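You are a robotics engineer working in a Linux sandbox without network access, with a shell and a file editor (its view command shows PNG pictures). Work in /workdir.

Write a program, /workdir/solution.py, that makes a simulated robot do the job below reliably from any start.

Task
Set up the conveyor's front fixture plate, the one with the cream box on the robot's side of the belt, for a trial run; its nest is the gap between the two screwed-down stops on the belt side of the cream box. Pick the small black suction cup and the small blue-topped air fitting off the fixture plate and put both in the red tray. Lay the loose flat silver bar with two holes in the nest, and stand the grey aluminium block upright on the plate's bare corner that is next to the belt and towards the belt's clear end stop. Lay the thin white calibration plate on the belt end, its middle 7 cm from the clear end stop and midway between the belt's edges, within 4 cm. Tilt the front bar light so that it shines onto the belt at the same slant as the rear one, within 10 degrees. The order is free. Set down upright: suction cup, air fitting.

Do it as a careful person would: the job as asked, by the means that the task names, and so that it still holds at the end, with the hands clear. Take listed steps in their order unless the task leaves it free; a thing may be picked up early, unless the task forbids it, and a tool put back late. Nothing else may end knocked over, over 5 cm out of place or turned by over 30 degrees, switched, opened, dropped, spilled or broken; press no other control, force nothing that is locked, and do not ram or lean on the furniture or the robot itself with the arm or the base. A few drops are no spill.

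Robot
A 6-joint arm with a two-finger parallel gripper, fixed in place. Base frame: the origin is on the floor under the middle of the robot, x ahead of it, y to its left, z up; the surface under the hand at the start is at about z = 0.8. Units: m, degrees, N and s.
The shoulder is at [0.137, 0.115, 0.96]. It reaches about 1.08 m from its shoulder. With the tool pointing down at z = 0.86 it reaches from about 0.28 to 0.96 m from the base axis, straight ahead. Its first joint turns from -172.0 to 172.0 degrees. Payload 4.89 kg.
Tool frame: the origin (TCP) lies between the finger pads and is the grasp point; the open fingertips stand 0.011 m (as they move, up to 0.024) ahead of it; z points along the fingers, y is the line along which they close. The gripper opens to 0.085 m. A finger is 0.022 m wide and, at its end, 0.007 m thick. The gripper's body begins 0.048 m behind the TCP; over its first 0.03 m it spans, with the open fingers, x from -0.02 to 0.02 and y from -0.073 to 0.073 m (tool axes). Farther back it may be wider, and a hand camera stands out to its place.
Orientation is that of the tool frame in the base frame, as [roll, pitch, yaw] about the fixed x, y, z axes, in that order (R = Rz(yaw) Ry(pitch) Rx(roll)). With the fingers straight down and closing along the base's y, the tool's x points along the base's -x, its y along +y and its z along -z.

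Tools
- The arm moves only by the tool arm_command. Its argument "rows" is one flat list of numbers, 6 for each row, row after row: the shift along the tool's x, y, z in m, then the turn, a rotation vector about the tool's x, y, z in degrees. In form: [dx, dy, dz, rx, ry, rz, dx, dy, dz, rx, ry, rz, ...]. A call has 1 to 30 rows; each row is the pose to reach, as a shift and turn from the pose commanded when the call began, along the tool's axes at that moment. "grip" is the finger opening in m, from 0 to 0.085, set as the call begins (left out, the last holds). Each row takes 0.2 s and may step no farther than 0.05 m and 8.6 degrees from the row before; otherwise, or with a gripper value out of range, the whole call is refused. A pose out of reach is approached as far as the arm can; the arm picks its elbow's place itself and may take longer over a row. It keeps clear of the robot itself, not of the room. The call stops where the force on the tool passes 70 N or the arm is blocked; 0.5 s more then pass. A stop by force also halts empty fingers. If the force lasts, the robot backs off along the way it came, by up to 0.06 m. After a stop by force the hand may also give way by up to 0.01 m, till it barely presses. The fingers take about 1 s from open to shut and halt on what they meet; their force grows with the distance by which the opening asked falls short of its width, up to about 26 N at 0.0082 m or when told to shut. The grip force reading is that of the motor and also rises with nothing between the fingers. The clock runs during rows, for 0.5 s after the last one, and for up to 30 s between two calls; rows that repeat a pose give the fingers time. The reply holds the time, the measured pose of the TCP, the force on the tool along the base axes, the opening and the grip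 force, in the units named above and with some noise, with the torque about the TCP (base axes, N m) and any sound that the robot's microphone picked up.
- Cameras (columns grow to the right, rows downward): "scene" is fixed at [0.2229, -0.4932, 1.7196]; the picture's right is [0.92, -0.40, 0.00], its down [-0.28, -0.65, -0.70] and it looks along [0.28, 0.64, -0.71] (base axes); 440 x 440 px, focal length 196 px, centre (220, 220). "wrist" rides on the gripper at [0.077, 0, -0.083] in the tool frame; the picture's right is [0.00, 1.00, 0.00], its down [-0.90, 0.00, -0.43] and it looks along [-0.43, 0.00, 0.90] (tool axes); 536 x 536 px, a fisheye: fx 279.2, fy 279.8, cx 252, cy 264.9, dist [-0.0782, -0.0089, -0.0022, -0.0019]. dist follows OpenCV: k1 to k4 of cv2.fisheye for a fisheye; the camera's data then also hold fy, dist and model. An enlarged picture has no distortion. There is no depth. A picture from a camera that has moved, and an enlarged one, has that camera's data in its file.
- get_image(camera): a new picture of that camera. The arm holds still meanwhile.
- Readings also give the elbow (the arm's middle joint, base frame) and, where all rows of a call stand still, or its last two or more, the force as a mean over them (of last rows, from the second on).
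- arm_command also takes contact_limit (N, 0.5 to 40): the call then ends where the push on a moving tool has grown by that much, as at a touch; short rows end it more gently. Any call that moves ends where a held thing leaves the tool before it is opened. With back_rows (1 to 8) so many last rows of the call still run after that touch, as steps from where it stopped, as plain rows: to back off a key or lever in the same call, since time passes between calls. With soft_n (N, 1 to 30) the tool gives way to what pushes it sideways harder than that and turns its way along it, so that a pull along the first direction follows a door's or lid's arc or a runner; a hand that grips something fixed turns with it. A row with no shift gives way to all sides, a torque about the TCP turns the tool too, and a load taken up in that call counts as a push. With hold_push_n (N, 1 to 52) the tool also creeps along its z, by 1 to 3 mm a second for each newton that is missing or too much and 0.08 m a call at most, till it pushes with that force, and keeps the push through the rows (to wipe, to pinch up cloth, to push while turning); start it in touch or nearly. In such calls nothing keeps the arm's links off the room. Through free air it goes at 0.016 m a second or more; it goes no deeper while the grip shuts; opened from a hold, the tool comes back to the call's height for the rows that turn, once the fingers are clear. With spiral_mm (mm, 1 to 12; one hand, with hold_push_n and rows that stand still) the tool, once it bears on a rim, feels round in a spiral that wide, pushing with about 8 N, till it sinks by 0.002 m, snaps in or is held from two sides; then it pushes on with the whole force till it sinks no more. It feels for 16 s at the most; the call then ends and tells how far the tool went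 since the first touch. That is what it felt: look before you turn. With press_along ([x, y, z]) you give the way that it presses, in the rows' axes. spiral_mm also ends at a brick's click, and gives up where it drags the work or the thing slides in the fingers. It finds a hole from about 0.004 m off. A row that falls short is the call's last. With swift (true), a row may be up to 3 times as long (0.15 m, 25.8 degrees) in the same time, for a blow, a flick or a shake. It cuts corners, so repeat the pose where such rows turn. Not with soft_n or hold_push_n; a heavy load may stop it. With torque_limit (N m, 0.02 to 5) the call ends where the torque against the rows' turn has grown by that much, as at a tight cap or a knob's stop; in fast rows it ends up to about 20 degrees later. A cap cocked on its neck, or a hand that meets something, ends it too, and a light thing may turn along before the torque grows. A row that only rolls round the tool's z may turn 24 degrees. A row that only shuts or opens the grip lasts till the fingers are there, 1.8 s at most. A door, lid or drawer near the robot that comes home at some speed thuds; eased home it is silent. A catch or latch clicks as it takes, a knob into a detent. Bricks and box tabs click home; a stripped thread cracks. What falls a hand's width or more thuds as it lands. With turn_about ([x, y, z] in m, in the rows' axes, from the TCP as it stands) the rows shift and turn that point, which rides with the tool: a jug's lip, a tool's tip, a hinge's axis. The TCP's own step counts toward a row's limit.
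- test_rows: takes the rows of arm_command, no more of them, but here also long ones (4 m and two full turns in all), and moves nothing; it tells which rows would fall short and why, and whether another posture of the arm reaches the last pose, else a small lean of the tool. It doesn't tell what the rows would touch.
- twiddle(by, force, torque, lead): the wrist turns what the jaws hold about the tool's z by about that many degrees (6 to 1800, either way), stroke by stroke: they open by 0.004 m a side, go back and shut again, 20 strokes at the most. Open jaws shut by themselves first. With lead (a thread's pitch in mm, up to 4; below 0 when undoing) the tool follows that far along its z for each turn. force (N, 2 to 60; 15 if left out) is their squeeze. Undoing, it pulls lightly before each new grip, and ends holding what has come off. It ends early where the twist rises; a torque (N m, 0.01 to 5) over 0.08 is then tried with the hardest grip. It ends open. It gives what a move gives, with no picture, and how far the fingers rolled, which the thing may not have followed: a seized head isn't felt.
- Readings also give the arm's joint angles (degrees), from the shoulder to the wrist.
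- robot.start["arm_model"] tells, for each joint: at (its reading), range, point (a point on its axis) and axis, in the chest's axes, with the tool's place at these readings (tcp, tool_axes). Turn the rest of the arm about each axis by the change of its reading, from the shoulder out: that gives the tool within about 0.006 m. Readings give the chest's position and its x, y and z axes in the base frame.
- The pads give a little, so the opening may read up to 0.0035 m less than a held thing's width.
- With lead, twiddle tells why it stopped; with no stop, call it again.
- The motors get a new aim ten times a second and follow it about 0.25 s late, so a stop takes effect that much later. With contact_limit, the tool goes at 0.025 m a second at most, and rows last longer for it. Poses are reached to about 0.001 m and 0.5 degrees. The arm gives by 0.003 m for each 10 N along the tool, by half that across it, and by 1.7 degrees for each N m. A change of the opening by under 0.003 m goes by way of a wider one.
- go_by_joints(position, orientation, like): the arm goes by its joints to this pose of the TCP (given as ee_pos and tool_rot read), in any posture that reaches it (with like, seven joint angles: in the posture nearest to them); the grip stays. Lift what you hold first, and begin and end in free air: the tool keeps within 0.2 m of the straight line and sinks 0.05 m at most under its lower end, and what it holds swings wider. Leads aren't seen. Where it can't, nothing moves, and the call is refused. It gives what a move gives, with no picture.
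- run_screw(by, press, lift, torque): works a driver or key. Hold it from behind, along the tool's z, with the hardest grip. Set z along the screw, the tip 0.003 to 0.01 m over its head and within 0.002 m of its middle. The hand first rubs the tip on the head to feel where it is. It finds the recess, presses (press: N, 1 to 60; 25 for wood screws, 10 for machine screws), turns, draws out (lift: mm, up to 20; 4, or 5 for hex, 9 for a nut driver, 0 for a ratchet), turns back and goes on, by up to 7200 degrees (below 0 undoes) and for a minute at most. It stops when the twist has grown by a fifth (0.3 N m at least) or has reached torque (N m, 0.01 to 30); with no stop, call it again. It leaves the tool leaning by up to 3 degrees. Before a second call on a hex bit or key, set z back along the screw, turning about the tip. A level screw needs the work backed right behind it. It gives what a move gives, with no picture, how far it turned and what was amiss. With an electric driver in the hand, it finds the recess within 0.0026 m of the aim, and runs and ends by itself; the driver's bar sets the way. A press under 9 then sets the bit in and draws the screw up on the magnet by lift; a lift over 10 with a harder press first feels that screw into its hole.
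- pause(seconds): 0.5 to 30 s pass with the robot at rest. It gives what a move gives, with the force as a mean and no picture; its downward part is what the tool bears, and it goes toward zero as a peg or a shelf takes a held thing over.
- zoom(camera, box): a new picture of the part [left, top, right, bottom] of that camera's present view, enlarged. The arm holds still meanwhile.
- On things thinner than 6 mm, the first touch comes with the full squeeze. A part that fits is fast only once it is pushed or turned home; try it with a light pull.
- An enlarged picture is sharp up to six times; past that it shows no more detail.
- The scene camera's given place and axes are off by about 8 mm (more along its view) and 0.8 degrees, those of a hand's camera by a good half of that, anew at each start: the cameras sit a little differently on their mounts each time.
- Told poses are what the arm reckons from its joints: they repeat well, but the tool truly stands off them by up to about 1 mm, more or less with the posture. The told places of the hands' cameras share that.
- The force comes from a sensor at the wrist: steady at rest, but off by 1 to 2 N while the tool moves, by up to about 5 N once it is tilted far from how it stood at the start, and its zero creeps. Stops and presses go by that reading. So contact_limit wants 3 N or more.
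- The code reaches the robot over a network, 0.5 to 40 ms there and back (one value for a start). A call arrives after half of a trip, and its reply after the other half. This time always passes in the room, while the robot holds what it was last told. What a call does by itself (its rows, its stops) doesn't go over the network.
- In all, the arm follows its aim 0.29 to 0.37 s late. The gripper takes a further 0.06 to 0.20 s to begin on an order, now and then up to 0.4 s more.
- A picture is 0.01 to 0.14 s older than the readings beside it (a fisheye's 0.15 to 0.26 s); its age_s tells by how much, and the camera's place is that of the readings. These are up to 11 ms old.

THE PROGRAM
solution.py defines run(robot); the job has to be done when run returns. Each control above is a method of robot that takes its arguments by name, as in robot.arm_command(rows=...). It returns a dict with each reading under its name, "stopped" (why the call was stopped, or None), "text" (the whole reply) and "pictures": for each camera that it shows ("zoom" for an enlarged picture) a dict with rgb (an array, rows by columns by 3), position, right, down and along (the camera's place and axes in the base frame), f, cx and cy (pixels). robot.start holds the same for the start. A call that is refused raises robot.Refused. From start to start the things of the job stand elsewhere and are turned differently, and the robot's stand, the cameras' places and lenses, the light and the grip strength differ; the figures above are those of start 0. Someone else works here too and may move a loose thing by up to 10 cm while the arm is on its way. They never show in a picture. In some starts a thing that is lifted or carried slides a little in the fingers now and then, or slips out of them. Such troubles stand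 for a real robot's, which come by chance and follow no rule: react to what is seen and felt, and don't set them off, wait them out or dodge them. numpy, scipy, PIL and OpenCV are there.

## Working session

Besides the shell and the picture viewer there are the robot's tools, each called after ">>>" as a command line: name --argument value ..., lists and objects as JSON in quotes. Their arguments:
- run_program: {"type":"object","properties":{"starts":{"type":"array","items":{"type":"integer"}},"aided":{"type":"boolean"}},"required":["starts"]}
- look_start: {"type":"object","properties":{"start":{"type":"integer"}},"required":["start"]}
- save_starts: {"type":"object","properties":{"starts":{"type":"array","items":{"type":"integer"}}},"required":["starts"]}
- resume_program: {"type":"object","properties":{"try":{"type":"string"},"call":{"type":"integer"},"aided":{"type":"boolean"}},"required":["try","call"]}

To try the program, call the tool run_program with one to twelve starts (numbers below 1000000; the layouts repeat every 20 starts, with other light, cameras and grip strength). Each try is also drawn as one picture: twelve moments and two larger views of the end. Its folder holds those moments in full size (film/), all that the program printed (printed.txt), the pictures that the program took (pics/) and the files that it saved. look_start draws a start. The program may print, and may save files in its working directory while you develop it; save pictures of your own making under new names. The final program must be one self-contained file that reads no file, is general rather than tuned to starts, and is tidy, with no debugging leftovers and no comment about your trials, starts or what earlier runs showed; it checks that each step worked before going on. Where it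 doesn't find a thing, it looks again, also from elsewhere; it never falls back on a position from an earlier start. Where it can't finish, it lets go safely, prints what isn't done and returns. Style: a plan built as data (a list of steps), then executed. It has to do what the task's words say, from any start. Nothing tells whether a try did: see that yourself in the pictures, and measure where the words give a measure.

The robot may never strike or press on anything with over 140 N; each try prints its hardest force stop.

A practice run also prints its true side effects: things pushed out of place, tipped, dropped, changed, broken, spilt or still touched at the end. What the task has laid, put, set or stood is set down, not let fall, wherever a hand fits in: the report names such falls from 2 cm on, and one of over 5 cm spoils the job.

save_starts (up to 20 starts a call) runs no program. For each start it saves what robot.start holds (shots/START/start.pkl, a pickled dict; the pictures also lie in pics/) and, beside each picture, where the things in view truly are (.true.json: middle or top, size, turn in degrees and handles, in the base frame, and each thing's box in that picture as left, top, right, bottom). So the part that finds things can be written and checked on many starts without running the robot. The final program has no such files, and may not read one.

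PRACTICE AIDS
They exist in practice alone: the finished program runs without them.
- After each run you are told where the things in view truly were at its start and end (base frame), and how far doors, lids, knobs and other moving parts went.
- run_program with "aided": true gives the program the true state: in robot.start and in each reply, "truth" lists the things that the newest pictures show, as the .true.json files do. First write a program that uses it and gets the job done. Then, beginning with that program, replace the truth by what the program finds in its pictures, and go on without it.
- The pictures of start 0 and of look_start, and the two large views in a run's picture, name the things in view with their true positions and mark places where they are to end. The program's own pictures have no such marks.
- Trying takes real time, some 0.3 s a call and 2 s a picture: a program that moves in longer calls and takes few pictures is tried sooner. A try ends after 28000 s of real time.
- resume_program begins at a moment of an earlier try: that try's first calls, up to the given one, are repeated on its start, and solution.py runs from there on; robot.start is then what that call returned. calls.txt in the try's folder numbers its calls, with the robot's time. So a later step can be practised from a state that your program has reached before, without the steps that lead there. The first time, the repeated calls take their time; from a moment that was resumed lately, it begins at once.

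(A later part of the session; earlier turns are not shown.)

```bash
cd /workdir && cat src/65_handling.py
```

```text
# ---------------------------------------------------------------- picking and placing

GRIP_ROOM = 0.004
TIP_GAP = 0.0007  # between the fingertips and the surface, on a low thing
LIFT = 0.02


@dataclass
class Grasp:
    tool: Pose
    opening: float
    width: float
    in_hand: Pose  # the thing's pose in the tool frame


class Hand:
    """Takes things from wherever and however they lie to where they belong."""

    def __init__(self, space, eyes):
        self.space, self.eyes, self.arm = space, eyes, space.arm
        self.failed = []

    def room(self, fingers, body, level, boxes):
        """The room round the fingers, which may come close to the level, and round the rest of the hand."""
        fingers = np.concatenate([fingers[..., :2], np.maximum(fingers[..., 2:], level + GRIP_ROOM)], axis=-1)
        return np.minimum(clearance(fingers, boxes, GRIP_ROOM).min(axis=-1),
                          clearance(body, boxes, 2 * GRIP_ROOM).min(axis=-1) - GRIP_ROOM)

    def seat(self, thing, pose, hold, lean, boxes):
        """Cost and grasp of the best seat of the pads round the point held; the cost is infinite if there is none."""
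        axes, level = attitude(wrap(hold.heading - 90.0), lean), thing.foot(pose)[2]
        depth, shift = np.meshgrid([0.008, 0.0055, 0.003], np.arange(-0.009, 0.0091, 0.003))
        tips = hold.point + depth.reshape(-1, 1) * axes[:, 2] + shift.reshape(-1, 1) * axes[:, 0]
        sunk = np.maximum(level + TIP_GAP + 0.011 * abs(axes[2, 0]) - tips[:, 2], 0.0)
        tips += np.outer(sunk / axes[2, 2], axes[:, 2])
        shift, _, depth = ((tips - hold.point) @ axes).T
        firm = np.minimum(depth, 0.011 - np.abs(shift)) > min(0.0025, 0.35 * (hold.point[2] - level))
        if not firm.any():
            return np.inf, None
        places = (tips - tip_reach(hold.width) * axes[:, 2])[firm, None]
        options = []
        for gap in (0.016, 0.01):
            opening = min(hold.width + gap, FULL_OPENING)
            shut, opened = (places + finger_points(width) @ axes.T for width in (hold.width, opening))
            room = self.room(np.hstack([shut, opened]), places + hand_points(opening) @ axes.T, level, boxes)
            if hold.width < min(thing.size):
                room = np.minimum(room, clearance(shut, thing.untouchable(pose), GRIP_ROOM).min(axis=1) + 0.001)
            costs = 300 * (0.008 - depth + np.abs(shift))[firm] + 200 * (0.016 - gap) + 1500 * (GRIP_ROOM - room)
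            options += [(cost, place[0], opening) for cost, place in zip(costs[room > 0], places[room > 0])]
        if not options:
            return np.inf, None
        cost, place, opening = min(options, key=first_of)
        return cost, Grasp(Pose(place, axes), opening, hold.width, Pose(place, axes).inverse() @ pose)

    def grasps(self, thing, pose):
        """The grasps that have room, the best first; those that have failed before come later."""
        boxes, holds, options = self.space.obstacles(thing), thing.holds(pose), []
        for hold, lean in itertools.product(holds, range(-60, 61, 5 if len(holds) <= 6 else 20)):
            cost, grasp = self.seat(thing, pose, hold, lean, boxes)
            if grasp:
                failures = sum(level_distance(tool.position, grasp.tool.position) < 0.015
                               and angle_between(tool.axes, grasp.tool.axes) < 12.0 for tool in self.failed)
                most_lean = max(abs(lean), tilt_of(righting(pose.axes, thing.settles) @ -grasp.tool.axes[:, 2]))
                options.append((cost + hold.cost + most_lean / 8 + awkwardness(grasp.tool) + 4 * failures, grasp))
        return [grasp for _, grasp in sorted(options, key=first_of)]

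    def release(self, thing, grasp, goals):
        """Of these poses for the thing the handiest that has room, with the tool's pose; None if none has."""
        boxes, opening = self.space.obstacles(thing), min(grasp.width + 0.012, FULL_OPENING)
        fingers = np.vstack([finger_points(opening), finger_points(grasp.width), grasp.in_hand.outer(thing.points)])
        options = []
        for rank, goal in enumerate(goals):
            tool, level = goal @ grasp.in_hand.inverse(), thing.foot(goal)[2]
            body = tool.outer(hand_points(opening))
            if min(tool.outer(fingers)[:, 2].min() + 0.0002, body[:, 2].min() - GRIP_ROOM) > level:
                room = self.room(tool.outer(fingers), body, level, boxes)
                options += [(awkwardness(tool) + rank / len(goals) - 1500 * room, goal, tool)] * int(room > 0)
        for _, goal, tool in sorted(options, key=first_of):
            tool = self.arm.within_reach(tool, goal.position, 10.0)
            if tool and self.approachable(tool, 2 * LIFT, boxes):
                return goal, tool
        return None

    def approachable(self, tool, height, boxes):
        """Whether the arm has room to bring the hand straight down to this pose from that much higher."""
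        above = self.space.arm_fits(tool, boxes) and self.above(tool, height)
        return bool(above) and self.space.arm_fits(above, boxes) \
            and clearance(above.outer(hand_points(0.04)), boxes, 0.1).min() > GRIP_ROOM

    def above(self, tool, height):
        return self.arm.within_reach(tool.shifted(height * UP), tool.outer(0.02 * UP) + height * UP, 25.0)

    def stopovers(self, thing, axes):
        """Poses for the thing on free spots of the table, tilted like these axes."""
        spots = self.space.open_spots(thing, (-0.31, -0.27, -0.36), (0.05, -0.03, 0.13, -0.11, 0.21, -0.19, -0.27))
        return [thing.resting(spot, turn(UP, yaw) @ axes) for spot in spots[:3] for yaw in range(0, 360, 30)]

    def choose(self, thing, pose, goals):
        """A grasp and where to go with it: to the goals if one allows that, else to a stopover on the table."""
        def straight_there(grasp):
            return goals if is_upright(pose) and grasp.tool.axes[2, 2] < -0.9 else []

        def stood_up(grasp):
            axes = (grasp.tool @ grasp.in_hand).axes
            return self.stopovers(thing, righting(axes, thing.settles) @ axes)

        def laid_crosswise(_):
            return [stopover for stopover in self.stopovers(thing, pose.axes) if abs(stopover.axes[0, 2]) < 0.3]

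        boxes = self.space.obstacles(thing)
        for purpose, grasp in itertools.product((straight_there, stood_up, laid_crosswise), self.grasps(thing, pose)):
            targets = self.approachable(grasp.tool, self.look_height(thing, grasp), boxes) and purpose(grasp)
            if targets and self.release(thing, grasp, targets):
                return grasp, targets
        raise Setback(f"there is no room to take the {thing.name}")

    def look_height(self, thing, grasp):
        """How far over a grasp the hand has the thing in full view."""
        top = (grasp.tool @ grasp.in_hand).outer(thing.points)[:, 2].max()
        return top + 0.045 - grasp.tool.outer(finger_points(grasp.opening))[:, 2].min()

    def pick(self, thing, grasp, look_again):
        tool, height = grasp.tool, self.look_height(thing, grasp)
        self.failed.append(tool)
        self.arm.grip(grasp.opening)
        self.space.travel(self.above(tool, height))
        if look_again and self.eyes.moved(thing):
            raise Setback(f"the {thing.name} no longer shows where it was")
        self.arm.move(self.above(tool, height - 0.03), step=0.02)
        level = thing.foot(self.space.places[thing])[2]
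        shut_gap, open_gap = (tool.outer(finger_points(width))[:, 2].min() - level
                              for width in (grasp.width, grasp.opening))
        if shut_gap < 0.003:
            if not self.arm.feel(tool.shifted(-(open_gap + 0.008) * UP), 0.002):
                raise Setback(f"there is no surface under the {thing.name}")
            rise = self.arm.pose.position[2] + open_gap - tool.position[2]
            if rise > 0.0055:
                raise Setback(f"a finger met something on the way to the {thing.name}")
            tool = tool.shifted((rise - 1.5 * TIP_GAP) * UP)
            self.arm.follow([tool])
        elif self.arm.feel(tool, 0.004):
            raise Setback(f"a finger met something on the way to the {thing.name}")
        self.arm.grip(0.0)
        if not -0.004 < self.arm.opening - grasp.width < 0.003:
            self.arm.grip(grasp.opening)
            raise Setback(f"the fingers missed the {thing.name}")
        self.failed.pop()
        self.space.held, self.space.in_hand = thing, grasp.in_hand
        del self.space.places[thing]
        self.arm.move(self.above(tool, LIFT), step=0.01)
        self.check_hold(grasp)

    def check_hold(self, grasp):
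        if self.arm.opening < grasp.width / 2:
            raise Slip(self.arm.pose.position)

    def hover(self, grasp, goals, height=LIFT):
        """Carry the held thing over one of these poses; tells which, and the tool's pose there."""
        release = self.release(self.space.held, grasp, goals)
        if release is None:
            raise Setback(f"there is no room to set the {self.space.held.name} down")
        self.space.travel(self.above(release[1], height))
        self.check_hold(grasp)
        return release

    def set_down(self, goal, tool):
        thing = self.space.held
        touched = self.arm.feel(tool.shifted(0.01 * UP), 0.005) or self.arm.feel(tool.shifted(-0.008 * UP), 0.002)
        if not touched or self.arm.pose.position[2] > tool.position[2] + 0.02:
            raise Setback(f"the {thing.name} found no surface at the right height")
        self.let_go()
        self.space.places[thing] = thing.settled(goal)
        self.lift()

    def let_go(self):
        self.arm.grip(min(self.arm.opening + 0.012, FULL_OPENING))
        self.space.held = None

    def lift(self):
        for height in (0.05, 0.03):
            if self.approachable(self.arm.pose, height, self.space.obstacles()):
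                self.arm.move(self.above(self.arm.pose, height), step=0.015)
                return

    def bring(self, thing, place):
        """Take the thing to its place, by way of the table if it has to be stood up or held otherwise."""
        for _ in range(4):
            place.locate(self.eyes)
            pose = self.eyes.find(thing)
            goals = place.goals(self.space, thing)
            grasp, targets = self.choose(thing, pose, goals)
            tried_here = any(level_distance(tool.position, grasp.tool.position) < 0.008 for tool in self.failed)
            self.pick(thing, grasp, look_again=not tried_here)
            release = self.hover(grasp, targets, place.height if targets is goals else LIFT)
            if targets is goals and place.moved(self.eyes):
                place.locate(self.eyes)
                release = self.hover(grasp, place.goals(self.space, thing), place.height)
            self.set_down(*release)
            if targets is goals:
                return
        raise Setback(f"no grasp takes the {thing.name} to its place")

    def recover(self, setback):
        """Set down what is still held, on the table if possible, and lift the hand clear."""
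        thing = self.space.held
        if thing and isinstance(setback, Slip):
            self.eyes.last_seen[thing] = setback.where
        elif thing:
            with suppress(Slip):
                self.put_aside(thing)
            self.eyes.last_seen[thing] = self.arm.pose.position
        self.space.held = None
        self.lift()

    def put_aside(self, thing):
        grasp = Grasp(self.arm.pose, self.arm.opening, self.arm.opening, self.space.in_hand)
        try:
            self.lift()
            self.set_down(*self.hover(grasp, self.stopovers(thing, (grasp.tool @ grasp.in_hand).axes)))
        except Setback as setback:
            if self.space.held and not isinstance(setback, Slip):
                foot = thing.foot(self.arm.pose @ grasp.in_hand)
                self.arm.feel(self.arm.pose.shifted((self.space.level_under(foot) - foot[2] - 0.01) * UP), 0.004)
                self.let_go()


def awkwardness(tool):
    """How far the wrist is turned from its middle, in quarter turns."""
    return abs(tilt_and_yaw(tool.axes)[2] - heading(tool.position) + 10.0) / 90
```

```bash
cd /workdir && cat src/60_looking.py
```

```text
# ---------------------------------------------------------------- getting about

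TRAVEL_ROOM = 0.02


class Workspace:
    """The arm at the station, with what is known of the things there."""

    def __init__(self, robot):
        self.arm = Arm(robot)
        self.rest = self.arm.pose
        self.station, self.belt_end = None, None
        self.places = {}
        self.held, self.in_hand = None, None

    def obstacles(self, but=None):
        return ([Box(self.station, *part) for part in FIXED_PARTS]
                + [box for thing, pose in self.places.items() if thing is not but for box in thing.solids(pose)])

    def level_under(self, points, but=None):
        """The height of the surface under each point, or of the top of what it lies in."""
        level = np.zeros(points.shape[:-1])
        for box in self.obstacles(but):
            if is_upright(box.frame) and box.frame.position[2] + box.low[2] < points[..., 2].max() + 0.02:
                top = box.frame.position[2] + box.high[2]
                level = np.maximum(level, top * (np.maximum(*box.beyond(points)[:2]) < 0))
        return level

    def over_table(self, pose):
        x, _, z = self.station.inner(pose.position)
        return x < -0.2 or z < -0.1

    def arm_fits(self, tool, boxes):
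        links = self.arm.links(tool)
        return links is not None and clearance(links, boxes, 0.1).min() > LINK_RADIUS

    def open_spots(self, thing, xs, ys):
        """Points of the table on this grid of the station, by how free they are and how near to the first."""
        spots = self.station.outer([[x, y, TABLE_TOP] for x in xs for y in ys])
        others = [other.box(pose) for other, pose in self.places.items() if other is not thing]
        worth = clearance(spots, others, thing.radius + 0.05) - 0.2 * np.linalg.norm(spots - spots[0], axis=1)
        return spots[np.argsort(-worth)]

    def passable(self, stations):
        """Whether the arm and what it holds have room on the way through these poses."""
        points = [finger_points(self.arm.opening, 0.012), hand_points(self.arm.opening)]
        points = np.vstack(points + ([self.in_hand.outer(self.held.points)] if self.held else []))
        poses = stations[:1] + [pose for ends in zip(stations, stations[1:]) for pose in way(*ends, 0.02, 8.0, False)]
        boxes = self.obstacles()
        rooms = clearance(np.array([pose.outer(points) for pose in poses]), boxes, TRAVEL_ROOM).min(axis=1)
        for pose, room in zip(poses[1:], rooms[1:]):
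            near_ends = [min(rooms[end], TRAVEL_ROOM / 2) + 0.2 * level_distance(pose.position, poses[end].position)
                         for end in (0, -1)]
            if room < min(TRAVEL_ROOM, *near_ends) - 0.003:
                return False
        return rooms[-1] > 0.0 and all(self.arm_fits(pose, boxes) for pose in poses[:1:-2])

    def legs(self, start, end):
        """Stations of the lowest free way up, across and down to the end; None if there is none."""
        if not self.held and self.passable([start, end]):
            return [end]
        lowest = max(start.position[2], end.position[2])
        for height in lowest + np.array([0.0, 0.015, 0.03, 0.045, 0.06, 0.09, 0.13, 0.18]):
            raised = [self.arm.within_reach(Pose(at_height(pose.position, height), pose.axes))
                      for pose in (start, end) if pose.position[2] < height - 0.005]
            if all(raised) and self.passable([start, *raised, end]):
                return [*raised, end]
        return None

    def carry_height(self, spot):
        """Low over the table, but clear of the things round that spot even if they have been moved."""
        near = [thing for thing, pose in self.places.items() if np.linalg.norm(pose.position - spot) < 0.25]
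        return max([TRAVEL_ROOM] + [thing.size[2] + 0.012 for thing in near])

    def detours(self, start, end):
        """Poses to go by, the best first. A held thing changes level over a free spot of the table."""
        if self.held and self.over_table(start) != self.over_table(end):
            upper = end if self.over_table(start) else start
            lane = np.clip(self.station.inner(upper.position)[1], -0.125, 0.05)
            hanging = upper.position - self.held.foot(upper @ self.in_hand)
            for spot in self.open_spots(self.held, (-0.27, -0.3, -0.34), lane + np.array([0, 3, -3, 6, -6]) / 100)[:5]:
                yield [Pose(spot + self.carry_height(spot) * UP + hanging, upper.axes)]
        yield []
        out, back = (pose.shifted(self.station.axes @ [-0.11, 0.0, 0.01]) for pose in (start, end))
        middle = self.station @ Pose(np.array([-0.32, 0.05, -0.08]), attitude())
        yield from ([back], [out], [middle], [middle, back], [out, middle], [out, middle, back])

    def route(self, start, end):
        for detour in self.detours(start, end):
            stations = []
            for ends in zip([start, *detour], [*detour, end]):
                legs = self.legs(*ends)
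                if legs is None:
                    break
                stations += legs
            else:
                return stations
        return None

    def try_travel(self, target):
        """Go to a pose in free air, round whatever lies between; tells whether there was a way."""
        stations = target and self.route(self.arm.pose, target)
        if stations:
            self.arm.move(*stations)
        return bool(stations)

    def travel(self, target):
        if not self.try_travel(target):
            raise Setback("there is no free way to a place")


# ---------------------------------------------------------------- looking

STATION_LOOKOUTS = [(0.70, -5.0, 15.0), (0.68, -25.0, 10.0), (0.68, 18.0, 10.0), (0.55, 0.0, 0.0), (0.70, 0.0, 35.0)]
CALIBRATION_VIEWS = [(0, 0, 0.2), (-90, 0, 0.2), (-90, 30, 0.19), (0, 35, 0.22), (90, 30, 0.19), (90, 0, 0.2)]
ON_STATION, ON_TABLE = (0.0, LID_TOP, BELT_TOP), (TABLE_TOP,)
LOOKOUTS = [  # x, y and height of the camera, the hand's yaw, the levels in view
    (-0.005, -0.06, 0.23, 0, ON_STATION), (0.0, 0.08, 0.24, -70, ON_STATION), (-0.08, -0.11, 0.23, 50, ON_STATION),
    (0.11, -0.14, 0.22, -80, ON_STATION), (-0.37, -0.08, 0.33, 0, ON_TABLE), (-0.37, 0.22, 0.36, 0, ON_TABLE),
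    (-0.29, 0.05, 0.3, -80, ON_TABLE), (-0.29, -0.17, 0.3, -90, ON_TABLE), (-0.27, 0.28, 0.3, -60, ON_TABLE),
    (-0.38, -0.28, 0.36, 20, ON_TABLE), (-0.35, 0.48, 0.38, 20, ON_TABLE), (-0.42, -0.02, 0.28, 40, ON_TABLE),
    (-0.1, -0.33, 0.38, -30, ON_TABLE), (-0.4, -0.52, 0.38, -30, ON_TABLE)]
SLANTS = [(2, 0), (17, 19), (17, -19), (-16, 0), (0, 22), (0, -22), (24, 0), (20, 38), (20, -38)]
SURE = {2: 0.76, 3: 0.65, 4: 0.58}  # the score at which so many close views confirm a thing
BARE_TABLE = 0.1  # so much less will do on the table, where nothing else looks alike


class Eyes:
    """Finds the station and the things with the hand camera."""

    def __init__(self, robot, space):
        self.space, self.arm = space, space.arm
        self.camera = Camera(robot, self.arm)
        self.last_seen = {}

    def viewpoint(self, target, height, axes, ahead=0.0, aside=0.0):
        return self.arm.within_reach(self.camera.stand(target, height, axes, ahead, aside), target)

    def find_station(self):
        """Find the station by its cream box and learn how the hand camera sits on its mount."""
        for radius, bearing, lean in STATION_LOOKOUTS:
            self.arm.move(Pose(turn(UP, bearing) @ [radius, 0.0, 1.3], attitude(bearing, lean)))
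            picture = self.camera.wide()
            screws = find_lid_screws(picture, at_height(self.arm.pose.position, 0.8 - TABLE_TOP + LID_TOP), 0.3, 0.0008)
            if screws is None:
                continue
            station = fit_station([(picture, screws)])[0]
            lid, sightings = station.outer(LID_SCREWS.mean(axis=0)), []
            for pose in filter(None, (self.viewpoint(lid, height, attitude(station.yaw + yaw, lean), 8.0)
                                      for yaw, lean, height in CALIBRATION_VIEWS)):
                self.arm.move(pose)
                picture = self.camera.close_up(lid, 0.08)
                screws = find_lid_screws(picture, lid, 0.095, 0.00025)
                if screws is not None:
                    sightings.append((picture, screws))
            if len(sightings) >= len(CALIBRATION_VIEWS) - 2:
                self.space.station, self.camera.error = fit_station(sightings)
                return
        raise Setback("the fixture plate's cream box is not to be seen")

    def find_belt_end(self):
        station = self.space.station
        end = station.outer([BELT_MIDDLE, END_STOP + 0.04, BELT_TOP])
        for yaw, lean, height in ((0.0, 25.0, 0.24), (-30.0, 15.0, 0.22), (20.0, 35.0, 0.24)):
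            if self.space.try_travel(self.viewpoint(end, height, attitude(station.yaw + yaw, lean), 5.0)):
                self.space.belt_end = fit_belt_end(self.camera.close_up(end, 0.12), station)
                if self.space.belt_end is not None:
                    return
        raise Setback("the belt's end is not to be seen")

    def sightings(self, thing, view, level):
        """Scored poses of what looks like the thing on a surface about that high, the likeliest first."""
        grid = view.points[::8, ::8] * [1, 1, 0] + level * UP
        allowed = ndimage.maximum_filter(np.abs(self.space.level_under(grid, thing) - level) < 0.01, 5)
        allowed = np.kron(allowed, np.ones((8, 8)))[:len(view.seen), :len(view.seen)]
        found = []
        for pose in thing.guesses(view, level, allowed):
            rise, middle = self.space.level_under(thing.foot(pose), thing) - level, thing.middle(pose)
            if thing is TRAY:
                found.append(thing.fit([view], pose))
            elif abs(rise) < 0.01:
                found.append(thing.fit([view], pose.shifted(view.along_rays(middle, middle[2] + rise) - middle)))
        return sorted((entry for entry in found if entry[0] > 0.35), key=first_of, reverse=True)

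    def close_view(self, thing, foot):
        return thing.view(self.camera.close_up(foot + min(thing.size) / 2 * UP, thing.radius + 0.025), foot, 0.015)

    def hidden(self, thing, pose, eye):
        """The share of the thing that other things hide from that point."""
        corners = pose.outer(thing.points[::len(thing.points) // 12]) + 0.003 * UP
        rays = corners + np.linspace(0.03, 1.0, 40)[:, None, None] * (eye - corners)
        return 0.0 if thing is TRAY else (clearance(rays, self.space.obstacles(thing), 0.01).min(axis=0) < 0.0).mean()

    def viewpoints(self, thing, pose):
        """Tool poses with a clear sight of the thing, the handiest first; with their directions from it."""
        foot, boxes = thing.foot(pose), self.space.obstacles(thing)
        height = 0.175 + (0.0 if thing.radius < 0.03 else 0.7 * thing.radius)
        options = []
        for turning, lean, (rank, slant) in itertools.product((0, -50, 50, -100, 100), (0, 22), enumerate(SLANTS)):
            axes = attitude(heading(foot) - 10.0 + turning, lean)
            eye = self.camera.stand(foot, height, axes, *slant).outer(self.camera.mount.position)
            options.append((rank + abs(turning) / 8 + lean / 3 + 200 * self.hidden(thing, pose, eye), axes, slant))
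        for _, axes, slant in sorted(options, key=first_of):
            tool = self.viewpoint(foot, height, axes, *slant)
            if tool and clearance(tool.outer(hand_points(FULL_OPENING)), boxes, 0.1).min() > TRAVEL_ROOM \
                    and self.space.arm_fits(tool, boxes):
                yield tool, unit(tool.outer(self.camera.mount.position) - foot)

    def inspect(self, thing, guess):
        """The thing's pose if close looks from several directions agree that it is about there."""
        foot, views, directions, poses = thing.foot(guess), [], [], [guess]
        for tool, direction in itertools.islice(self.viewpoints(thing, guess), 20):
            if any(direction @ other > np.cos(np.radians(16.0)) for other in directions) \
                    or not self.space.try_travel(tool):
                continue
            directions.append(direction)
            views.append(self.close_view(thing, foot))
            poses += [pose for _, pose in self.sightings(thing, views[-1], foot[2])[:3]]
            if len(views) in SURE:
                score, pose = max((thing.fit(views, pose) for pose in poses), key=first_of)
                if score > SURE[len(views)] - BARE_TABLE * (len(views) > 2 and self.space.over_table(pose)):
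                    return pose
                if score < 0.35 or len(views) == max(SURE):
                    break
        return None

    def moved(self, thing):
        """Whether a look from here shows that the thing is no longer where it was last seen."""
        pose = self.space.places[thing]
        foot = thing.foot(pose)
        if self.hidden(thing, pose, self.arm.pose.outer(self.camera.mount.position)) > 0.05:
            return False
        view = thing.view(self.camera.wide(), foot, 0.015) if thing is TRAY else self.close_view(thing, foot)
        score, seen = thing.fit([view], pose)
        return score < 0.45 or level_distance(thing.foot(seen), foot) > 0.003 + 0.05 * thing.radius

    def search(self, things, near):
        """Look round from one lookout after another, the nearest first, until all these things are found."""
        station, missing = self.space.station, list(things)
        near = at_height(near, self.space.level_under(near))
        lookouts = [(station.outer([x, y, levels[0]]), height, yaw, levels) for x, y, height, yaw, levels in LOOKOUTS]
        for below, height, yaw, levels in sorted(lookouts, key=lambda lookout: np.linalg.norm(lookout[0] - near)):
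            if not self.space.try_travel(self.viewpoint(below, height, attitude(yaw))):
                continue
            picture, leads = self.camera.wide(), []
            for thing, level in itertools.product(missing, station.position[2] + np.array(levels)):
                view = thing.view(picture, at_height(below, level), 0.8 * height)
                for _, guess in self.sightings(thing, view, level)[:3]:
                    foot = thing.foot(guess)
                    leads += [(*seen, thing) for seen in self.sightings(thing, self.close_view(thing, foot), foot[2])[:1]]
                    if leads and leads[-1][0] > 0.85 and leads[-1][2] is thing:
                        break
            for score, guess, thing in sorted(leads, key=first_of, reverse=True):
                pose = thing in missing and score > 0.5 and self.inspect(thing, guess)
                if pose:
                    self.space.places[thing] = pose
                    missing.remove(thing)
            if not missing:
                return
        raise Lost("not to be seen: " + ", ".join(thing.name for thing in missing))

    def find(self, thing):
        """The thing's pose from a fresh look, wherever it has got to."""
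        places = self.space.places
        if thing in places:
            self.last_seen[thing] = places[thing].position
            places[thing] = self.inspect(thing, places[thing])
            if places[thing] is None:
                del places[thing]
        near = self.last_seen.get(thing, self.arm.pose.position)
        if thing not in places:
            self.search([thing], near)
        places[thing] = thing.fallen_from(places[thing], near)
        return places[thing]
```

```bash
cd /workdir && cat src/70_plan.py; cat dev/build.sh; cat dev/harness.py
```

```text
# ---------------------------------------------------------------- places and steps


class Place:
    """Where a thing belongs; one that is part of the station needs no look of its own."""
    height = LIFT  # from which a thing is lowered onto it

    def locate(self, eyes):
        pass

    def moved(self, eyes):
        return False


class InTray(Place):
    height = TRAY.size[2] + 0.008

    def locate(self, eyes):
        eyes.find(TRAY)

    def moved(self, eyes):
        return eyes.moved(TRAY)

    def goals(self, space, thing):
        spots = space.places[TRAY].outer([[x, y, TRAY.FLOOR] for y in (0.0, -0.02, 0.02) for x in (-0.03, 0.03)])
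        others = [other.box(pose) for other, pose in space.places.items() if other not in (thing, TRAY)]
        worth = clearance(spots, others, 0.04) + 0.01 * np.hypot(*spots.T[:2]) - 0.002 * (np.arange(6) > 1)
        return [Pose(spot, turn(UP, yaw)) for spot in spots[np.argsort(-worth)[:2]] for yaw in range(0, 360, 20)]

    def holds(self, space, pose):
        return (np.abs(space.places[TRAY].inner(pose.position)) < np.array(TRAY.size) / 2 - [0.015, 0.015, 0.0]).all()


@dataclass
class OnFixture(Place):
    point: np.ndarray
    leeway: tuple
    yaws: tuple

    def goals(self, space, thing):
        return [space.station @ Pose(self.point, turn(UP, yaw)) for yaw in self.yaws]

    def holds(self, space, pose):
        return (np.abs(space.station.inner(pose.position) - self.point) < self.leeway).all()


@dataclass
class OnBeltEnd(Place):
    from_stop: float
    leeway: float

    def locate(self, eyes):
        if eyes.space.belt_end is None:
            eyes.find_belt_end()

    def point(self, space):
        return space.belt_end + self.from_stop * space.station.axes[:, 1]

    def goals(self, space, thing):
        return [Pose(self.point(space), turn(UP, space.station.yaw + yaw)) for yaw in (90, 270)]

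    def holds(self, space, pose):
        return np.linalg.norm(pose.position - self.point(space)) < self.leeway


@dataclass
class Transfer:
    words: str
    thing: Thing
    place: Place

    def do(self, hand):
        hand.bring(self.thing, self.place)

    def done(self, eyes):
        self.place.locate(eyes)
        pose = eyes.find(self.thing)
        return is_upright(pose) and self.place.holds(eyes.space, pose)


@dataclass
class MatchLights:
    words: str
    leeway: float

    def measure(self, eyes):
        """Slant and pivot of the front and the rear light."""
        station, front, rear = eyes.space.station, [], []
        for x, z, lean in ((0.03, 0.215, 45.0), (-0.01, 0.165, 56.0), (0.01, 0.19, 50.0), (-0.03, 0.145, 60.0)):
            eyes.space.travel(eyes.arm.within_reach(station @ Pose(np.array([x, FRONT_PIVOT[1], z]), attitude(0, lean))))
            front.append(eyes.camera.close_up(station.outer(FRONT_PIVOT), 0.065))
            rear.append(eyes.camera.close_up(station.outer(REAR_PIVOT), 0.065))
            if len(front) > 1:
                fits = fit_light(front[-2:], station, FRONT_PIVOT), fit_light(rear[-2:], station, REAR_PIVOT)
                if all(fits):
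                    return fits
        raise Setback("a bar light is not to be seen")

    def do(self, hand):
        arm, station = hand.arm, hand.space.station
        (slant, pivot), (wanted, _) = self.measure(hand.eyes)
        along = station.axes[:, 1]
        pivot = pivot - 0.06 * along

        def hold(angle, back=0.0):
            axes = turn(-along, angle) @ attitude(station.yaw + 90.0)
            return Pose(pivot - (0.01 + back) * axes[:, 2], axes)

        first = next((angle for angle in np.arange(slant, 80.0) if arm.reaches(hold(angle))), None)
        if first is None:
            raise Setback("the front light is out of reach")
        arm.grip(0.06)
        hand.space.travel(arm.within_reach(hold(first, 0.065), pivot))
        if arm.feel(hold(first), 0.005, 4.0):
            raise Setback("a finger met something on the way to the front light")
        arm.grip(0.0)
        try:
            if abs(arm.opening - LIGHT_WIDTH) > 0.007:
                raise Setback("the fingers missed the front light")
            angles = np.linspace(first, wanted, int(abs(wanted - first) / 2.5) + 2)
            arm.follow([hold(angle) for angle in angles] + [hold(wanted)] * 2)
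        finally:
            arm.grip(0.06)
        arm.move(arm.within_reach(hold(wanted, 0.08), pivot), step=0.02)

    def done(self, eyes):
        (slant, _), (wanted, _) = self.measure(eyes)
        return abs(slant - wanted) <= self.leeway


PLAN = [
    Transfer("stand the suction cup in the red tray", CUP, InTray()),
    Transfer("stand the air fitting in the red tray", FITTING, InTray()),
    Transfer("lay the silver bar in the nest", BAR, OnFixture(NEST, (0.012, 0.03, 0.005), (0, 180))),
    Transfer("lay the calibration plate on the belt end", PLATE, OnBeltEnd(0.07, 0.022)),
    Transfer("stand the aluminium block on the bare corner", BLOCK,
             OnFixture(BARE_CORNER, (0.014, 0.014, 0.005), (0, 90, 180, 270))),
    MatchLights("tilt the front bar light to the rear one's slant", 5.0),
]
ROUNDS, TRIES = 3, 8


def survey(eyes):
    """Find the station and see where the loose things are, so that the arm keeps clear of them."""
    eyes.find_station()
    for things, near in (([CUP, FITTING], (0.0, -0.06, 0.0)), ([BAR, BLOCK, PLATE, TRAY], (-0.4, 0.1, TABLE_TOP))):
        try:
            eyes.search(things, eyes.space.station.outer(near))
        except Setback as setback:
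            print(f"While looking round: {setback}.")


def carry_out(step, hand, troubles):
    """Try the step until a look shows that it is done."""
    for _ in range(TRIES):
        try:
            step.do(hand)
            if step.done(hand.eyes):
                return
            print(f"To {step.words}: not right yet.")
        except troubles as setback:
            print(f"To {step.words}: {setback}.")
            with suppress(*troubles):
                hand.recover(setback)
            if isinstance(setback, Lost):
                return


def confirmed(step, eyes, troubles):
    with suppress(*troubles):
        return step.done(eyes)
    return False


def run(robot):
    space = Workspace(robot)
    eyes = Eyes(robot, space)
    hand = Hand(space, eyes)
    troubles, remaining = (Setback, robot.Refused), PLAN
    try:
        survey(eyes)
        for _ in range(ROUNDS):
            for step in remaining:
                carry_out(step, hand, troubles)
            remaining = [step for step in PLAN[::-1] if not confirmed(step, eyes, troubles)][::-1]
            if not remaining:
                break
        space.travel(space.rest)
    except troubles as setback:
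        print(f"Stopped: {setback}.")
    for step in remaining:
        print(f"Not done: {step.words}.")
cd /workdir
if [ "$1" = dev ]; then cat src/*.py dev/harness.py $2 > solution.py; else cat src/*.py > solution.py; fi
python3 -m py_compile solution.py && rm -rf __pycache__


# ======== dev harness
import pickle as _pk, time as _time
class _Rec:
    def __init__(s, robot):
        s._r = robot; s.start = robot.start; s.Refused = robot.Refused; s.log = [('start', {}, robot.start, '')]; s.truth = {}; s._t(robot.start); s.tag = ''
    def _t(s, rep):
        for t in rep.get('truth', []):
            s.truth[t['name']] = {**s.truth.get(t['name'], {}), **t}
    def __getattr__(s, name):
        def call(**kw):
            import sys
            f = sys._getframe(1); names = []
            while f and len(names) < 7: names.append(f.f_code.co_name); f = f.f_back
            rep = getattr(s._r, name)(**kw); s._t(rep)
            s.log.append((name, kw, rep, s.tag or '<'.join(names)))
            if rep.get('stopped') and 'as much as was asked' not in rep['stopped']: print('#', len(s.log) - 1, 'STOP at', rep.get('ee_pos')); _p('STOP', rep['stopped'][:60], rep.get('ee_pos'), rep.get('opening'))
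            for l in rep['text'].split('\n'):
                if any(w in l for w in ('sound', 'heard', 'thud', 'out of reach', 'short')): _p(l)
            return rep
        return call
_N = {CUP:'spare suction cup',FITTING:'push-in air fitting',BAR:'spare stop block',BLOCK:'aluminium sample block',PLATE:'dotted calibration plate',TRAY:'reject tray'}
_LOG = open('dev.txt', 'w')
def _p(*a): print(len(REC.log) - 1, *a, file=_LOG, flush=True)
np.set_printoptions(precision=4, suppress=True, linewidth=200)
def _wrap(cls, name, after):
    f = getattr(cls, name)
    def g(self, *a, **k):
        r = f(self, *a, **k); after(self, r, *a); return r
    setattr(cls, name, g)
def _err(thing, pose):
    T = REC.truth.get(_N[thing])
    if not (T and pose): return ''
    return f"err {((thing.middle(pose) - T.get('centre', T.get('top')))[:2] * 1000).round(1)} tilt {T.get('tilt')}"
def _ps(thing, pose): return pose and f"{thing.foot(pose)} {'up' if is_upright(pose) else 'tipped ' + str(round(heading(pose.axes[:, 2])))} yaw {pose.yaw:.0f}"
_FITS = []
def _fit(self, r, views, pose):
    if len(views) > 1: _FITS.append((len(views), round(r[0], 2)))
    _FITS1[:] = [round(r[0], 2)]
_FITS1 = []
_wrap(Thing, 'fit', _fit)
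def _insp(self, r, thing, guess):
    _p('inspect', thing.name, [max(s for n, s in _FITS if n == k) for k in sorted({n for n, s in _FITS})], _ps(thing, r) or ('NONE at ' + _ps(thing, guess)), _err(thing, r or guess)); _FITS.clear()
_wrap(Eyes, 'inspect', _insp)
_wrap(Eyes, 'moved', lambda s, r, t: _p('moved', t.name, r, _FITS1))
_wrap(Eyes, 'sightings', lambda s, r, t, v, l: len(v.seen) * v.pixel > 0.35 and _p('wide', t.name, round(l, 3), [round(e[0], 2) for e in r][:3], r and _err(t, r[0][1])))
_wrap(Eyes, 'find_station', lambda s, r: (_p('station', s.space.station.position, round(s.space.station.yaw, 2), s.camera.error), _pk.dump((s.space.station.position, s.space.station.axes, s.camera.error), open('cal.pkl', 'wb'))))
_wrap(Hand, 'choose', lambda s, r, t, p, g: _p('grasp', t.name, r[0].tool.position, tilt_and_yaw(r[0].tool.axes).round(), r[0].opening, 'final' if r[1] is g else 'upright' if is_upright(t.settled(r[1][0])) else 'lying'))
_wrap(Hand, 'hover', lambda s, r, *a: (_p('release', r[0].position, r[1].position, tilt_and_yaw(r[1].axes).round())))
_wrap(Arm, 'feel', lambda s, r, t, *a: r and _p('touch left', ((s.pose.position - t.position) * 1000).round(1), REC.log[-1][2]['force']))
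_wrap(Arm, 'grip', lambda s, r, o: o == 0 and _p('grip', s.opening, REC.log[-1][2]['gripper_force'], REC.log[-1][2]['force']))
_wrap(MatchLights, 'measure', lambda s, r, e: _p('lights', r[0][0], r[1][0]))
def _hold(s, r, g):
    if not REC.truth: return
    sp = s.space
    REC.tag = 'inhand'; s.eyes.camera.close_up(s.arm.pose.outer(sp.held.middle(sp.in_hand)), sp.held.radius + 0.02); REC.tag = ''
    T = REC.truth[_N[sp.held]]
    _p('inhand', sp.held.name, s.arm.opening, 'off', ((s.arm.pose.inner(T['centre']) - sp.held.middle(sp.in_hand)) * 1000).round(1), 'tilt', T['tilt'], 'planned', round(np.degrees(np.arccos(np.clip((s.arm.pose @ sp.in_hand).axes[2, 2], -1, 1)))))
_wrap(Hand, 'check_hold', _hold)
_run = run
def run(robot):
    global REC
    REC = _Rec(robot); t0 = _time.process_time()
    try:
        _run(REC)
    finally:
        print('# cpu', round(_time.process_time() - t0, 1), 'pictures', sum(1 for l in REC.log if l[0] in ('zoom', 'get_image')))
        _pk.dump(REC.log, open('log.pkl', 'wb'))
```

```bash
cd /workdir && cat src/50_things.py
```

```text
# ---------------------------------------------------------------- the loose things


def sample(image, cells):
    return ndimage.map_coordinates(image, [cells.real, cells.imag], order=1, mode="nearest")


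def peaks(score, spacing, least, count):
    cells = np.argwhere((score == ndimage.maximum_filter(score, spacing)) & (score > least))
    return sorted(map(tuple, cells), key=lambda cell: -score[cell])[:count]


def circle(radius, centre, count=24):
    angles = np.arange(count) * 2 * np.pi / count
    return np.asarray(centre) + radius * np.c_[np.cos(angles), np.sin(angles), np.zeros(count)]


def climb(score, pose, about, shift, swing):
    """The best-scoring pose nearby, moved in the level plane and turned about a point."""
    def moved(step):
        return pose.turned(turn(UP, swing * step[2]), about).shifted(shift * at_height(step, 0.0))

    simplex = np.vstack([np.zeros(3), np.eye(3)]) - 0.25
    return moved(minimize(lambda step: -score(moved(step)), np.zeros(3), method="Nelder-Mead",
                          options={"initial_simplex": simplex, "xatol": 0.08, "fatol": 0.004, "maxfev": 80}).x)


class EdgeView(TopView):
    """Sharp edges of a top view as complex numbers: strength up to 1, at twice the angle of their normal."""

    def __init__(self, picture, centre, half, pixel):
        super().__init__(picture, centre, half, pixel)
        smooth = cv2.GaussianBlur(np.log(self.rgb + 60.0), (0, 0), 0.9)
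        slopes = np.gradient(smooth, axis=0) + 1j * np.gradient(smooth, axis=1)
        squared = (slopes ** 2).mean(axis=2)
        size = np.sqrt(np.abs(squared)).astype(np.float32)
        ridge = cv2.morphologyEx(size, cv2.MORPH_TOPHAT, self.disc(9 * pixel))
        strength = ridge ** 2 / (cv2.dilate(ridge, self.disc(5 * pixel)) ** 2 + 0.005 ** 2)
        self.edges = 1.4 * ndimage.gaussian_filter(strength * self.seen * squared / (np.abs(squared) + 1e-12), 0.9)

    def along(self, cells, tangents):
        """How well an edge runs through each cell in that direction, up to 1."""
        return -(sample(self.edges, cells) * np.exp(-2j * np.angle(tangents))).real

    def support(self, curves, slack=0):
        """How well each curve (a row of points) runs along an edge that is at most slack cells away."""
        cells = self.cells(curves)
        tangents = np.exp(1j * np.angle(np.gradient(cells, axis=-1)))
        asides = 1j * tangents * np.arange(-slack, slack + 0.1, 0.5)[:, None, None]
        return self.along(cells + asides, tangents).mean(axis=-1).max(axis=0)

    def rectangles(self, length, width, allowed, count):
        """Middle and yaw of the likeliest rectangles of that size."""
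        side = len(self.edges)
        middle = ((side - 1) / 2,) * 2
        best, best_yaw = np.zeros((side, side), np.float32), np.zeros((side, side))
        rows, columns = length / self.pixel, width / self.pixel
        for yaw in np.arange(0.0, 90.0 if np.isclose(length, width) else 180.0, np.clip(200.0 / rows, 2.5, 6.0)):
            warp = cv2.getRotationMatrix2D(middle, -yaw, 1.0)
            edges = (self.edges * np.exp(-2j * np.radians(yaw))).real.astype(np.float32)
            edges = cv2.warpAffine(edges, warp, (side, side))
            ends = cv2.dilate(cv2.blur(edges, (int(0.75 * columns) | 1, 1)), np.ones((3, 1)))
            flanks = cv2.dilate(cv2.blur(-edges, (1, int(0.8 * rows) | 1)), np.ones((1, 3)))
            sides = np.array([np.roll(ends, way * round(rows / 2), 0) for way in (1, -1)]
                             + [np.roll(flanks, way * round(columns / 2), 1) for way in (1, -1)])
            score = cv2.warpAffine(0.75 * sides.mean(axis=0) + 0.25 * sides.min(axis=0), warp, (side, side),
                                   flags=cv2.INTER_LINEAR | cv2.WARP_INVERSE_MAP)
            best_yaw[score > best] = yaw
            best = np.maximum(best, score)
        best -= 0.7 * ndimage.uniform_filter(np.abs(self.edges), int(0.55 * min(rows, columns)) | 1)
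        return [(self.point(*cell), best_yaw[cell]) for cell in peaks(best * allowed, 9, 0.15, count)]

    def outline(self, points):
        """Evenly spaced cells round a convex body as it shows, with their outward normals."""
        cells = self.cells(points)
        hull = cv2.convexHull(np.c_[cells.real, cells.imag].astype(np.float32))[:, 0] @ [1, 1j]
        hull = np.r_[hull, hull[0]]
        run = np.r_[0.0, np.cumsum(np.abs(np.diff(hull)))]
        cells = np.interp(np.linspace(0.0, run[-1], 40, endpoint=False), run, hull)
        return cells, -1j * np.exp(1j * np.angle(np.roll(cells, -1) - np.roll(cells, 1)))


@dataclass
class Hold:
    """A way to hold a thing: the point between the pads, their gap, the heading of the line they close along."""
    point: np.ndarray
    width: float
    heading: float
    cost: float = 0.0


@dataclass(eq=False)
class Thing:
    """A loose thing. Its frame: the origin in the middle of its foot, x along its length, z up."""
    name: str
    size: tuple
    tipped: tuple = ()  # its axes in the other ways that it can come to rest
    settles: float = 0.0  # the tilt from which it safely settles on its foot

    @cached_property
    def points(self):
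        box = self.box(None)
        return box_points(box.low, box.high, 0.008)

    @property
    def radius(self):
        return float(np.linalg.norm(self.size)) / 2

    def box(self, pose):
        length, width, height = self.size
        return Box(pose, (-length / 2, -width / 2, 0.0), (length / 2, width / 2, height))

    def solids(self, pose):
        return [self.box(pose)]

    def untouchable(self, pose):
        """The parts of it that the fingers must keep off."""
        return []

    def middle(self, pose):
        return pose.outer(UP * self.size[2] / 2)

    def foot(self, pose):
        """The point of the surface under its middle."""
        return at_height(self.middle(pose), pose.outer(self.points)[:, 2].min())

    def resting(self, foot, axes):
        return Pose(foot - self.foot(Pose(np.zeros(3), axes)), axes)

    def settled(self, pose):
        """How it comes to rest when it is let go at this pose."""
        if tilt_of(pose.axes[:, 2]) > self.settles + 1.0:
            return pose
        return self.resting(self.foot(pose), righting(pose.axes) @ pose.axes)

    def fallen_from(self, pose, point):
        """Of the poses that look like this one, that with the foot towards the point where it last stood."""
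        return pose

    def view(self, picture, centre, half):
        return EdgeView(picture, centre + min(self.size) * UP, half + 1.8 * self.radius, max(0.0006, half / 220))

    def fit(self, views, pose):
        """Score (up to 1) and pose of its best match to all these views, near a pose."""
        pose = climb(lambda trial: sum(self.match(view, trial) for view in views) / len(views),
                     pose, self.middle(pose), 2.0 * views[0].pixel, 0.1 / self.radius)
        return float(np.mean([self.score(view, pose) for view in views])), pose

    def score(self, view, pose):
        return self.match(view, pose)


@dataclass(eq=False)
class Cuboid(Thing):
    holes: tuple = ()
    chamfer: float = 0.0  # of its upright edges
    least_brightness: float = 20.0

    def fallen_from(self, pose, point):
        if is_upright(pose) or (self.middle(pose) - point) @ pose.axes[:, 2] > 0:
            return pose
        return pose @ Pose(self.size[2] * UP, turn(X, 180.0))

    def holds(self, pose):
        offsets = (0.0, -0.03, 0.03) if self.size[0] > FULL_OPENING else (0.0,)
        return [Hold(pose.outer([offset, 0.0, 0.6 * self.size[2]]), width, heading(axis) + side,
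                     100.0 * (width - min(self.size[:2])) + 200.0 * abs(offset))
                for axis, width in zip(pose.axes.T, self.size) if abs(axis[2]) < 0.5 and width < FULL_OPENING - 0.01
                for side in (0.0, 180.0) for offset in offsets]

    def guesses(self, view, level, allowed):
        """Rough poses of what might be this thing, resting on that level."""
        found = []
        for axes in (np.eye(3), *self.tipped):
            length, width, height = np.abs(axes) @ self.size
            scale = (view.eye[2] - view.points[0, 0, 2]) / (view.eye[2] - level - height)
            poses = [self.resting(view.along_rays(middle, level + height) - height * UP, turn(UP, yaw) @ axes)
                     for middle, yaw in view.rectangles(scale * length, scale * width, allowed, 40)]
            found += sorted(poses, key=lambda pose: -self.score(view, pose))[:3]
        return found

    def edges(self, view, pose, first=-0.75, last=0.75):
        """That stretch of each edge that faces the camera: those round the top, and the others."""
        half = np.array(self.size) / 2
        eye = pose.inner(view.eye) - half[2] * UP
        facing = {(axis, way): way * eye[axis] - half[axis] > 0.06 * np.linalg.norm(eye)
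                  for axis in range(3) for way in (1, -1)}
        top, others = [], []
        for faces in itertools.combinations(facing, 2):
            if faces[0][0] != faces[1][0] and any(facing[face] for face in faces):
                shares = np.tile(np.linspace(first, last, 24)[:, None], 3)
                for axis, way in faces:
                    shares[:, axis] = way
                if [axis for axis, _ in faces] == [0, 1]:
                    shares[:, 0] *= 1.0 - self.chamfer / half[0]
                on_top = any(way * pose.axes[2, axis] > 0.7 for axis, way in faces)
                (top if on_top else others).append(pose.outer((shares + UP) * half))
        return top, others

    def supports(self, view, pose, slack):
        """How well the edges round its top, its holes and its other edges show, and what each counts."""
        top, others = self.edges(view, pose)
        face = self.size[2] * (pose.inner(view.eye)[2] > 0)
        holes = [pose.outer(circle(0.003, (offset, 0.0, face))) for offset in self.holes]
        weights = [1.0] * len(top) + [2.0] * len(holes) + [20.0 * min(self.size)] * len(others)
        return view.support(np.array(top + holes + others), slack), np.array(weights)

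    def match(self, view, pose):
        support, weights = self.supports(view, pose, 0.0)
        return np.average(support, weights=weights)

    def score(self, view, pose):
        """High where all its edges show and end at its corners, round a plain top without colour."""
        face = view.cells(self.top_face(pose))
        colour = np.median([sample(view.rgb[..., channel], face) for channel in range(3)], axis=1)
        if colour.mean() < self.least_brightness or colour.min() < 0.45 * colour.max():
            return 0.0
        support, weights = self.supports(view, pose, 2.0)
        support = np.minimum(support / 0.6, 1.0)
        running_on = np.minimum(*(view.support(np.array(self.edges(view, pose, 1.2 * way, 1.7 * way)[0]), 1.5)
                                  for way in (1, -1)))
        return (0.75 * np.average(support, weights=weights) + 0.25 * support[weights >= 1.0].min()
                - 0.3 * np.sort(running_on)[-2] - np.abs(sample(view.edges, face)).mean())

    def top_face(self, pose):
        """Points on the plain part of the face that is uppermost."""
        axis = int(np.argmax(np.abs(pose.axes[2])))
        shares = np.array(list(itertools.product(np.linspace(-0.65, 0.65, 11), repeat=2)))
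        points = (np.insert(shares, axis, np.sign(pose.axes[2, axis]), axis=1) + UP) * self.size / 2
        for offset in self.holes:
            points = points[np.hypot(points[:, 0] - offset, points[:, 1]) > 0.006]
        return pose.outer(points)


@dataclass(eq=False)
class RoundThing(Thing):
    """Parts on one axis, each given as (height, radius) rings: tinted ones, and a metal one that it is held by."""
    tinted: tuple = ()
    metal: tuple = ()
    tint: object = None  # how strongly colours have the tint; a step of 1 sets it off clearly
    held_at: float = 0.0

    @cached_property
    def parts(self):
        return [np.vstack([circle(radius, height * UP) for height, radius in rings])
                for rings in (*self.tinted, self.metal)]

    @cached_property
    def points(self):
        return np.vstack(self.parts)

    def untouchable(self, pose):
        """Its rings that are wider than the metal part, each as a star of thin boxes."""
        return [Box(pose @ Pose(height * UP, turn(UP, yaw)), (-radius, -0.4 * radius, 0.0), (radius, 0.4 * radius, 0.0))
                for rings in self.tinted for height, radius in np.linspace(rings[0], rings[-1], 4)
                if radius > self.metal[0][1] + 0.002 for yaw in range(0, 180, 45)]

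    def holds(self, pose):
        point, width, axis = pose.outer(self.held_at * UP), 2 * self.metal[0][1], heading(pose.axes[:, 2])
        if is_upright(pose):
            return [Hold(point, width, yaw) for yaw in range(0, 360, 15)]
        return [hold for side in (0.0, 180.0) for hold in (
            Hold(point, width, axis + side + 90.0), Hold(self.middle(pose), self.size[2], axis + side, 3.0),
            Hold(pose.outer(0.001 * UP), self.size[0], axis + side + 90.0, 8.0))]

    def view(self, picture, centre, half):
        view = EdgeView(picture, centre + 0.008 * UP, half + 2 * self.radius, max(0.0004, half / 300))
        view.tint = self.tint(cv2.GaussianBlur(view.rgb, (0, 0), 0.8))
        return view

    def guesses(self, view, level, allowed):
        """Rough poses of what might be this thing, resting on that level."""
        near, around = (cv2.GaussianBlur(view.tint, (0, 0), reach / view.pixel) for reach in (0.003, 0.009))
        steps = np.arange(-0.005, 0.0051, 0.001) / view.pixel
        shifts = (steps + 1j * steps[:, None]).reshape(-1, 1)
        rests = [np.eye(3)] + [turn(UP, yaw) @ axes for axes in self.tipped for yaw in range(0, 360, 20)]
        found = []
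        for cell in peaks((near - around) * view.seen * allowed, 15, 0.15, len(view.seen) // 65):
            trials = []
            for axes in rests:
                pose = self.resting(level * UP, axes)
                mark = pose.outer(self.parts[0].mean(axis=0))
                pose = pose.shifted(view.along_rays(view.point(*cell), mark[2]) - mark)
                scores = self.match(view, pose, shifts)
                shift = shifts[np.argmax(scores), 0] * view.pixel
                trials.append((scores.max(), pose.shifted([shift.real, shift.imag, 0.0])))
            found += [pose for score, pose in (trials[0], max(trials[1:], key=first_of)) if score > 0.4]
        return found

    def match(self, view, pose, shifts=0.0):
        """How well the tint ends at the tinted parts' outline, and edges run round the metal part."""
        outlines = [view.outline(pose.outer(part)) for part in self.parts]
        ranges = [np.linalg.norm(pose.outer(part.mean(axis=0)) - view.eye) for part in self.parts]
        total, count = 0.0, 0.0
        for index, (cells, normals) in enumerate(outlines):
            for other, (rim, outward) in enumerate(outlines):
                if other != index and (other < len(self.tinted) or ranges[other] < ranges[index]):
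                    clear = ((cells[:, None] - rim) / outward).real.max(axis=1) > 0.0008 / view.pixel
                    cells, normals = cells[clear], normals[clear]
            cells, step = cells + shifts, normals * 0.0011 / view.pixel
            if index < len(self.tinted):
                inside = sample(view.tint, cells - step)
                weight, marks = 1.0, np.clip(np.minimum(inside, inside - sample(view.tint, cells + step)), -1.0, 1.0)
            else:
                weight, marks = 0.5, np.max([view.along(cells + share * step, 1j * normals)
                                             for share in (-0.6, 0.0, 0.4)], axis=0)
            total, count = total + weight * marks.sum(axis=-1), count + weight * len(normals)
        return total / count


def blackness(rgb):
    return np.log(220.0 / (rgb.max(axis=-1) + 1.5 * np.ptp(rgb, axis=-1) + 10.0)) / 0.55


def blueness(rgb):
    return np.log((rgb[..., 2] + 15.0) / (rgb[..., :2].max(axis=-1) + 15.0)) / 0.4


class Tray(Thing):
    FLOOR, WALL = 0.0035, 0.007

    def solids(self, pose):
        x, y, height = self.size[0] / 2, self.size[1] / 2, self.size[2]
        return [Box(pose, (-x, -y, 0.0), high) for high in
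                ((x, y, self.FLOOR), (self.WALL - x, y, height), (x, self.WALL - y, height))
                ] + [Box(pose, low, (x, y, height)) for low in ((x - self.WALL, -y, 0.0), (-x, y - self.WALL, 0.0))]

    def view(self, picture, centre, half):
        view = TopView(picture, centre + self.size[2] * UP, half + 1.2 * self.radius, 0.001)
        red, green, blue = np.moveaxis(cv2.GaussianBlur(view.rgb, (0, 0), 1.0), -1, 0)
        view.tint = cv2.GaussianBlur(1.0 * (red > 1.4 * np.maximum(green, blue) + 12.0), (0, 0), 1.5)
        return view

    def guesses(self, view, level, allowed):
        """Rough poses of red patches about as large as the tray."""
        found = []
        for _, _, outline in view.patches(view.tint > 0.5):
            middle, sides, yaw = cv2.minAreaRect(outline.astype(np.float32))
            if np.abs(np.sort(sides)[::-1] - self.size[:2]).max() < 0.045:
                found.append(Pose(at_height(middle, level), turn(UP, yaw + 90.0 * (sides[0] < sides[1]))))
        return found

    def match(self, view, pose, slack=0.003):
        """How well the red ends at that part of its rim that is in view."""
        half, shares = np.array(self.size) / 2, np.linspace(-0.8, 0.8, 15)[:, None]
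        inner, outer = (view.cells(pose.outer(np.vstack([
            (side + shares * np.cross(UP, side) + 2 * UP) * half + beyond * side for side in (X, Y, -X, -Y)])))
            for beyond in (-slack, slack))
        shown = sample(view.seen.view(np.uint8), inner) * sample(view.seen.view(np.uint8), outer)
        return ((sample(view.tint, inner) - sample(view.tint, outer)) * shown).sum() / max(shown.sum(), 12)

    def score(self, view, pose):
        return self.match(view, pose, 0.008)


CUP = RoundThing("suction cup", (0.0205, 0.0205, 0.024), (turn(Y, 104.5),), 22.0, tint=blackness, held_at=0.019,
                 tinted=(((0.0, 0.0102), (0.001, 0.0102), (0.005, 0.005)), ((0.005, 0.005), (0.009, 0.005))),
                 metal=((0.009, 0.0039), (0.024, 0.0039)))
FITTING = RoundThing("air fitting", (0.015, 0.015, 0.021), (turn(Y, 90.0),), 8.0, tint=blueness, held_at=0.0125,
                     tinted=(((0.017, 0.006), (0.021, 0.006)),), metal=((0.0, 0.0072), (0.016, 0.0072)))
BAR = Cuboid("silver bar", (0.046, 0.019, 0.008), (turn(X, 90.0),), 45.0, holes=(-0.012, 0.012), chamfer=0.003)
BLOCK = Cuboid("aluminium block", (0.03, 0.03, 0.046), (turn(Y, 90.0),), 8.0)
PLATE = Cuboid("calibration plate", (0.1, 0.07, 0.004), least_brightness=100.0)
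TRAY = Tray("red tray", (0.179, 0.129, 0.028))
```

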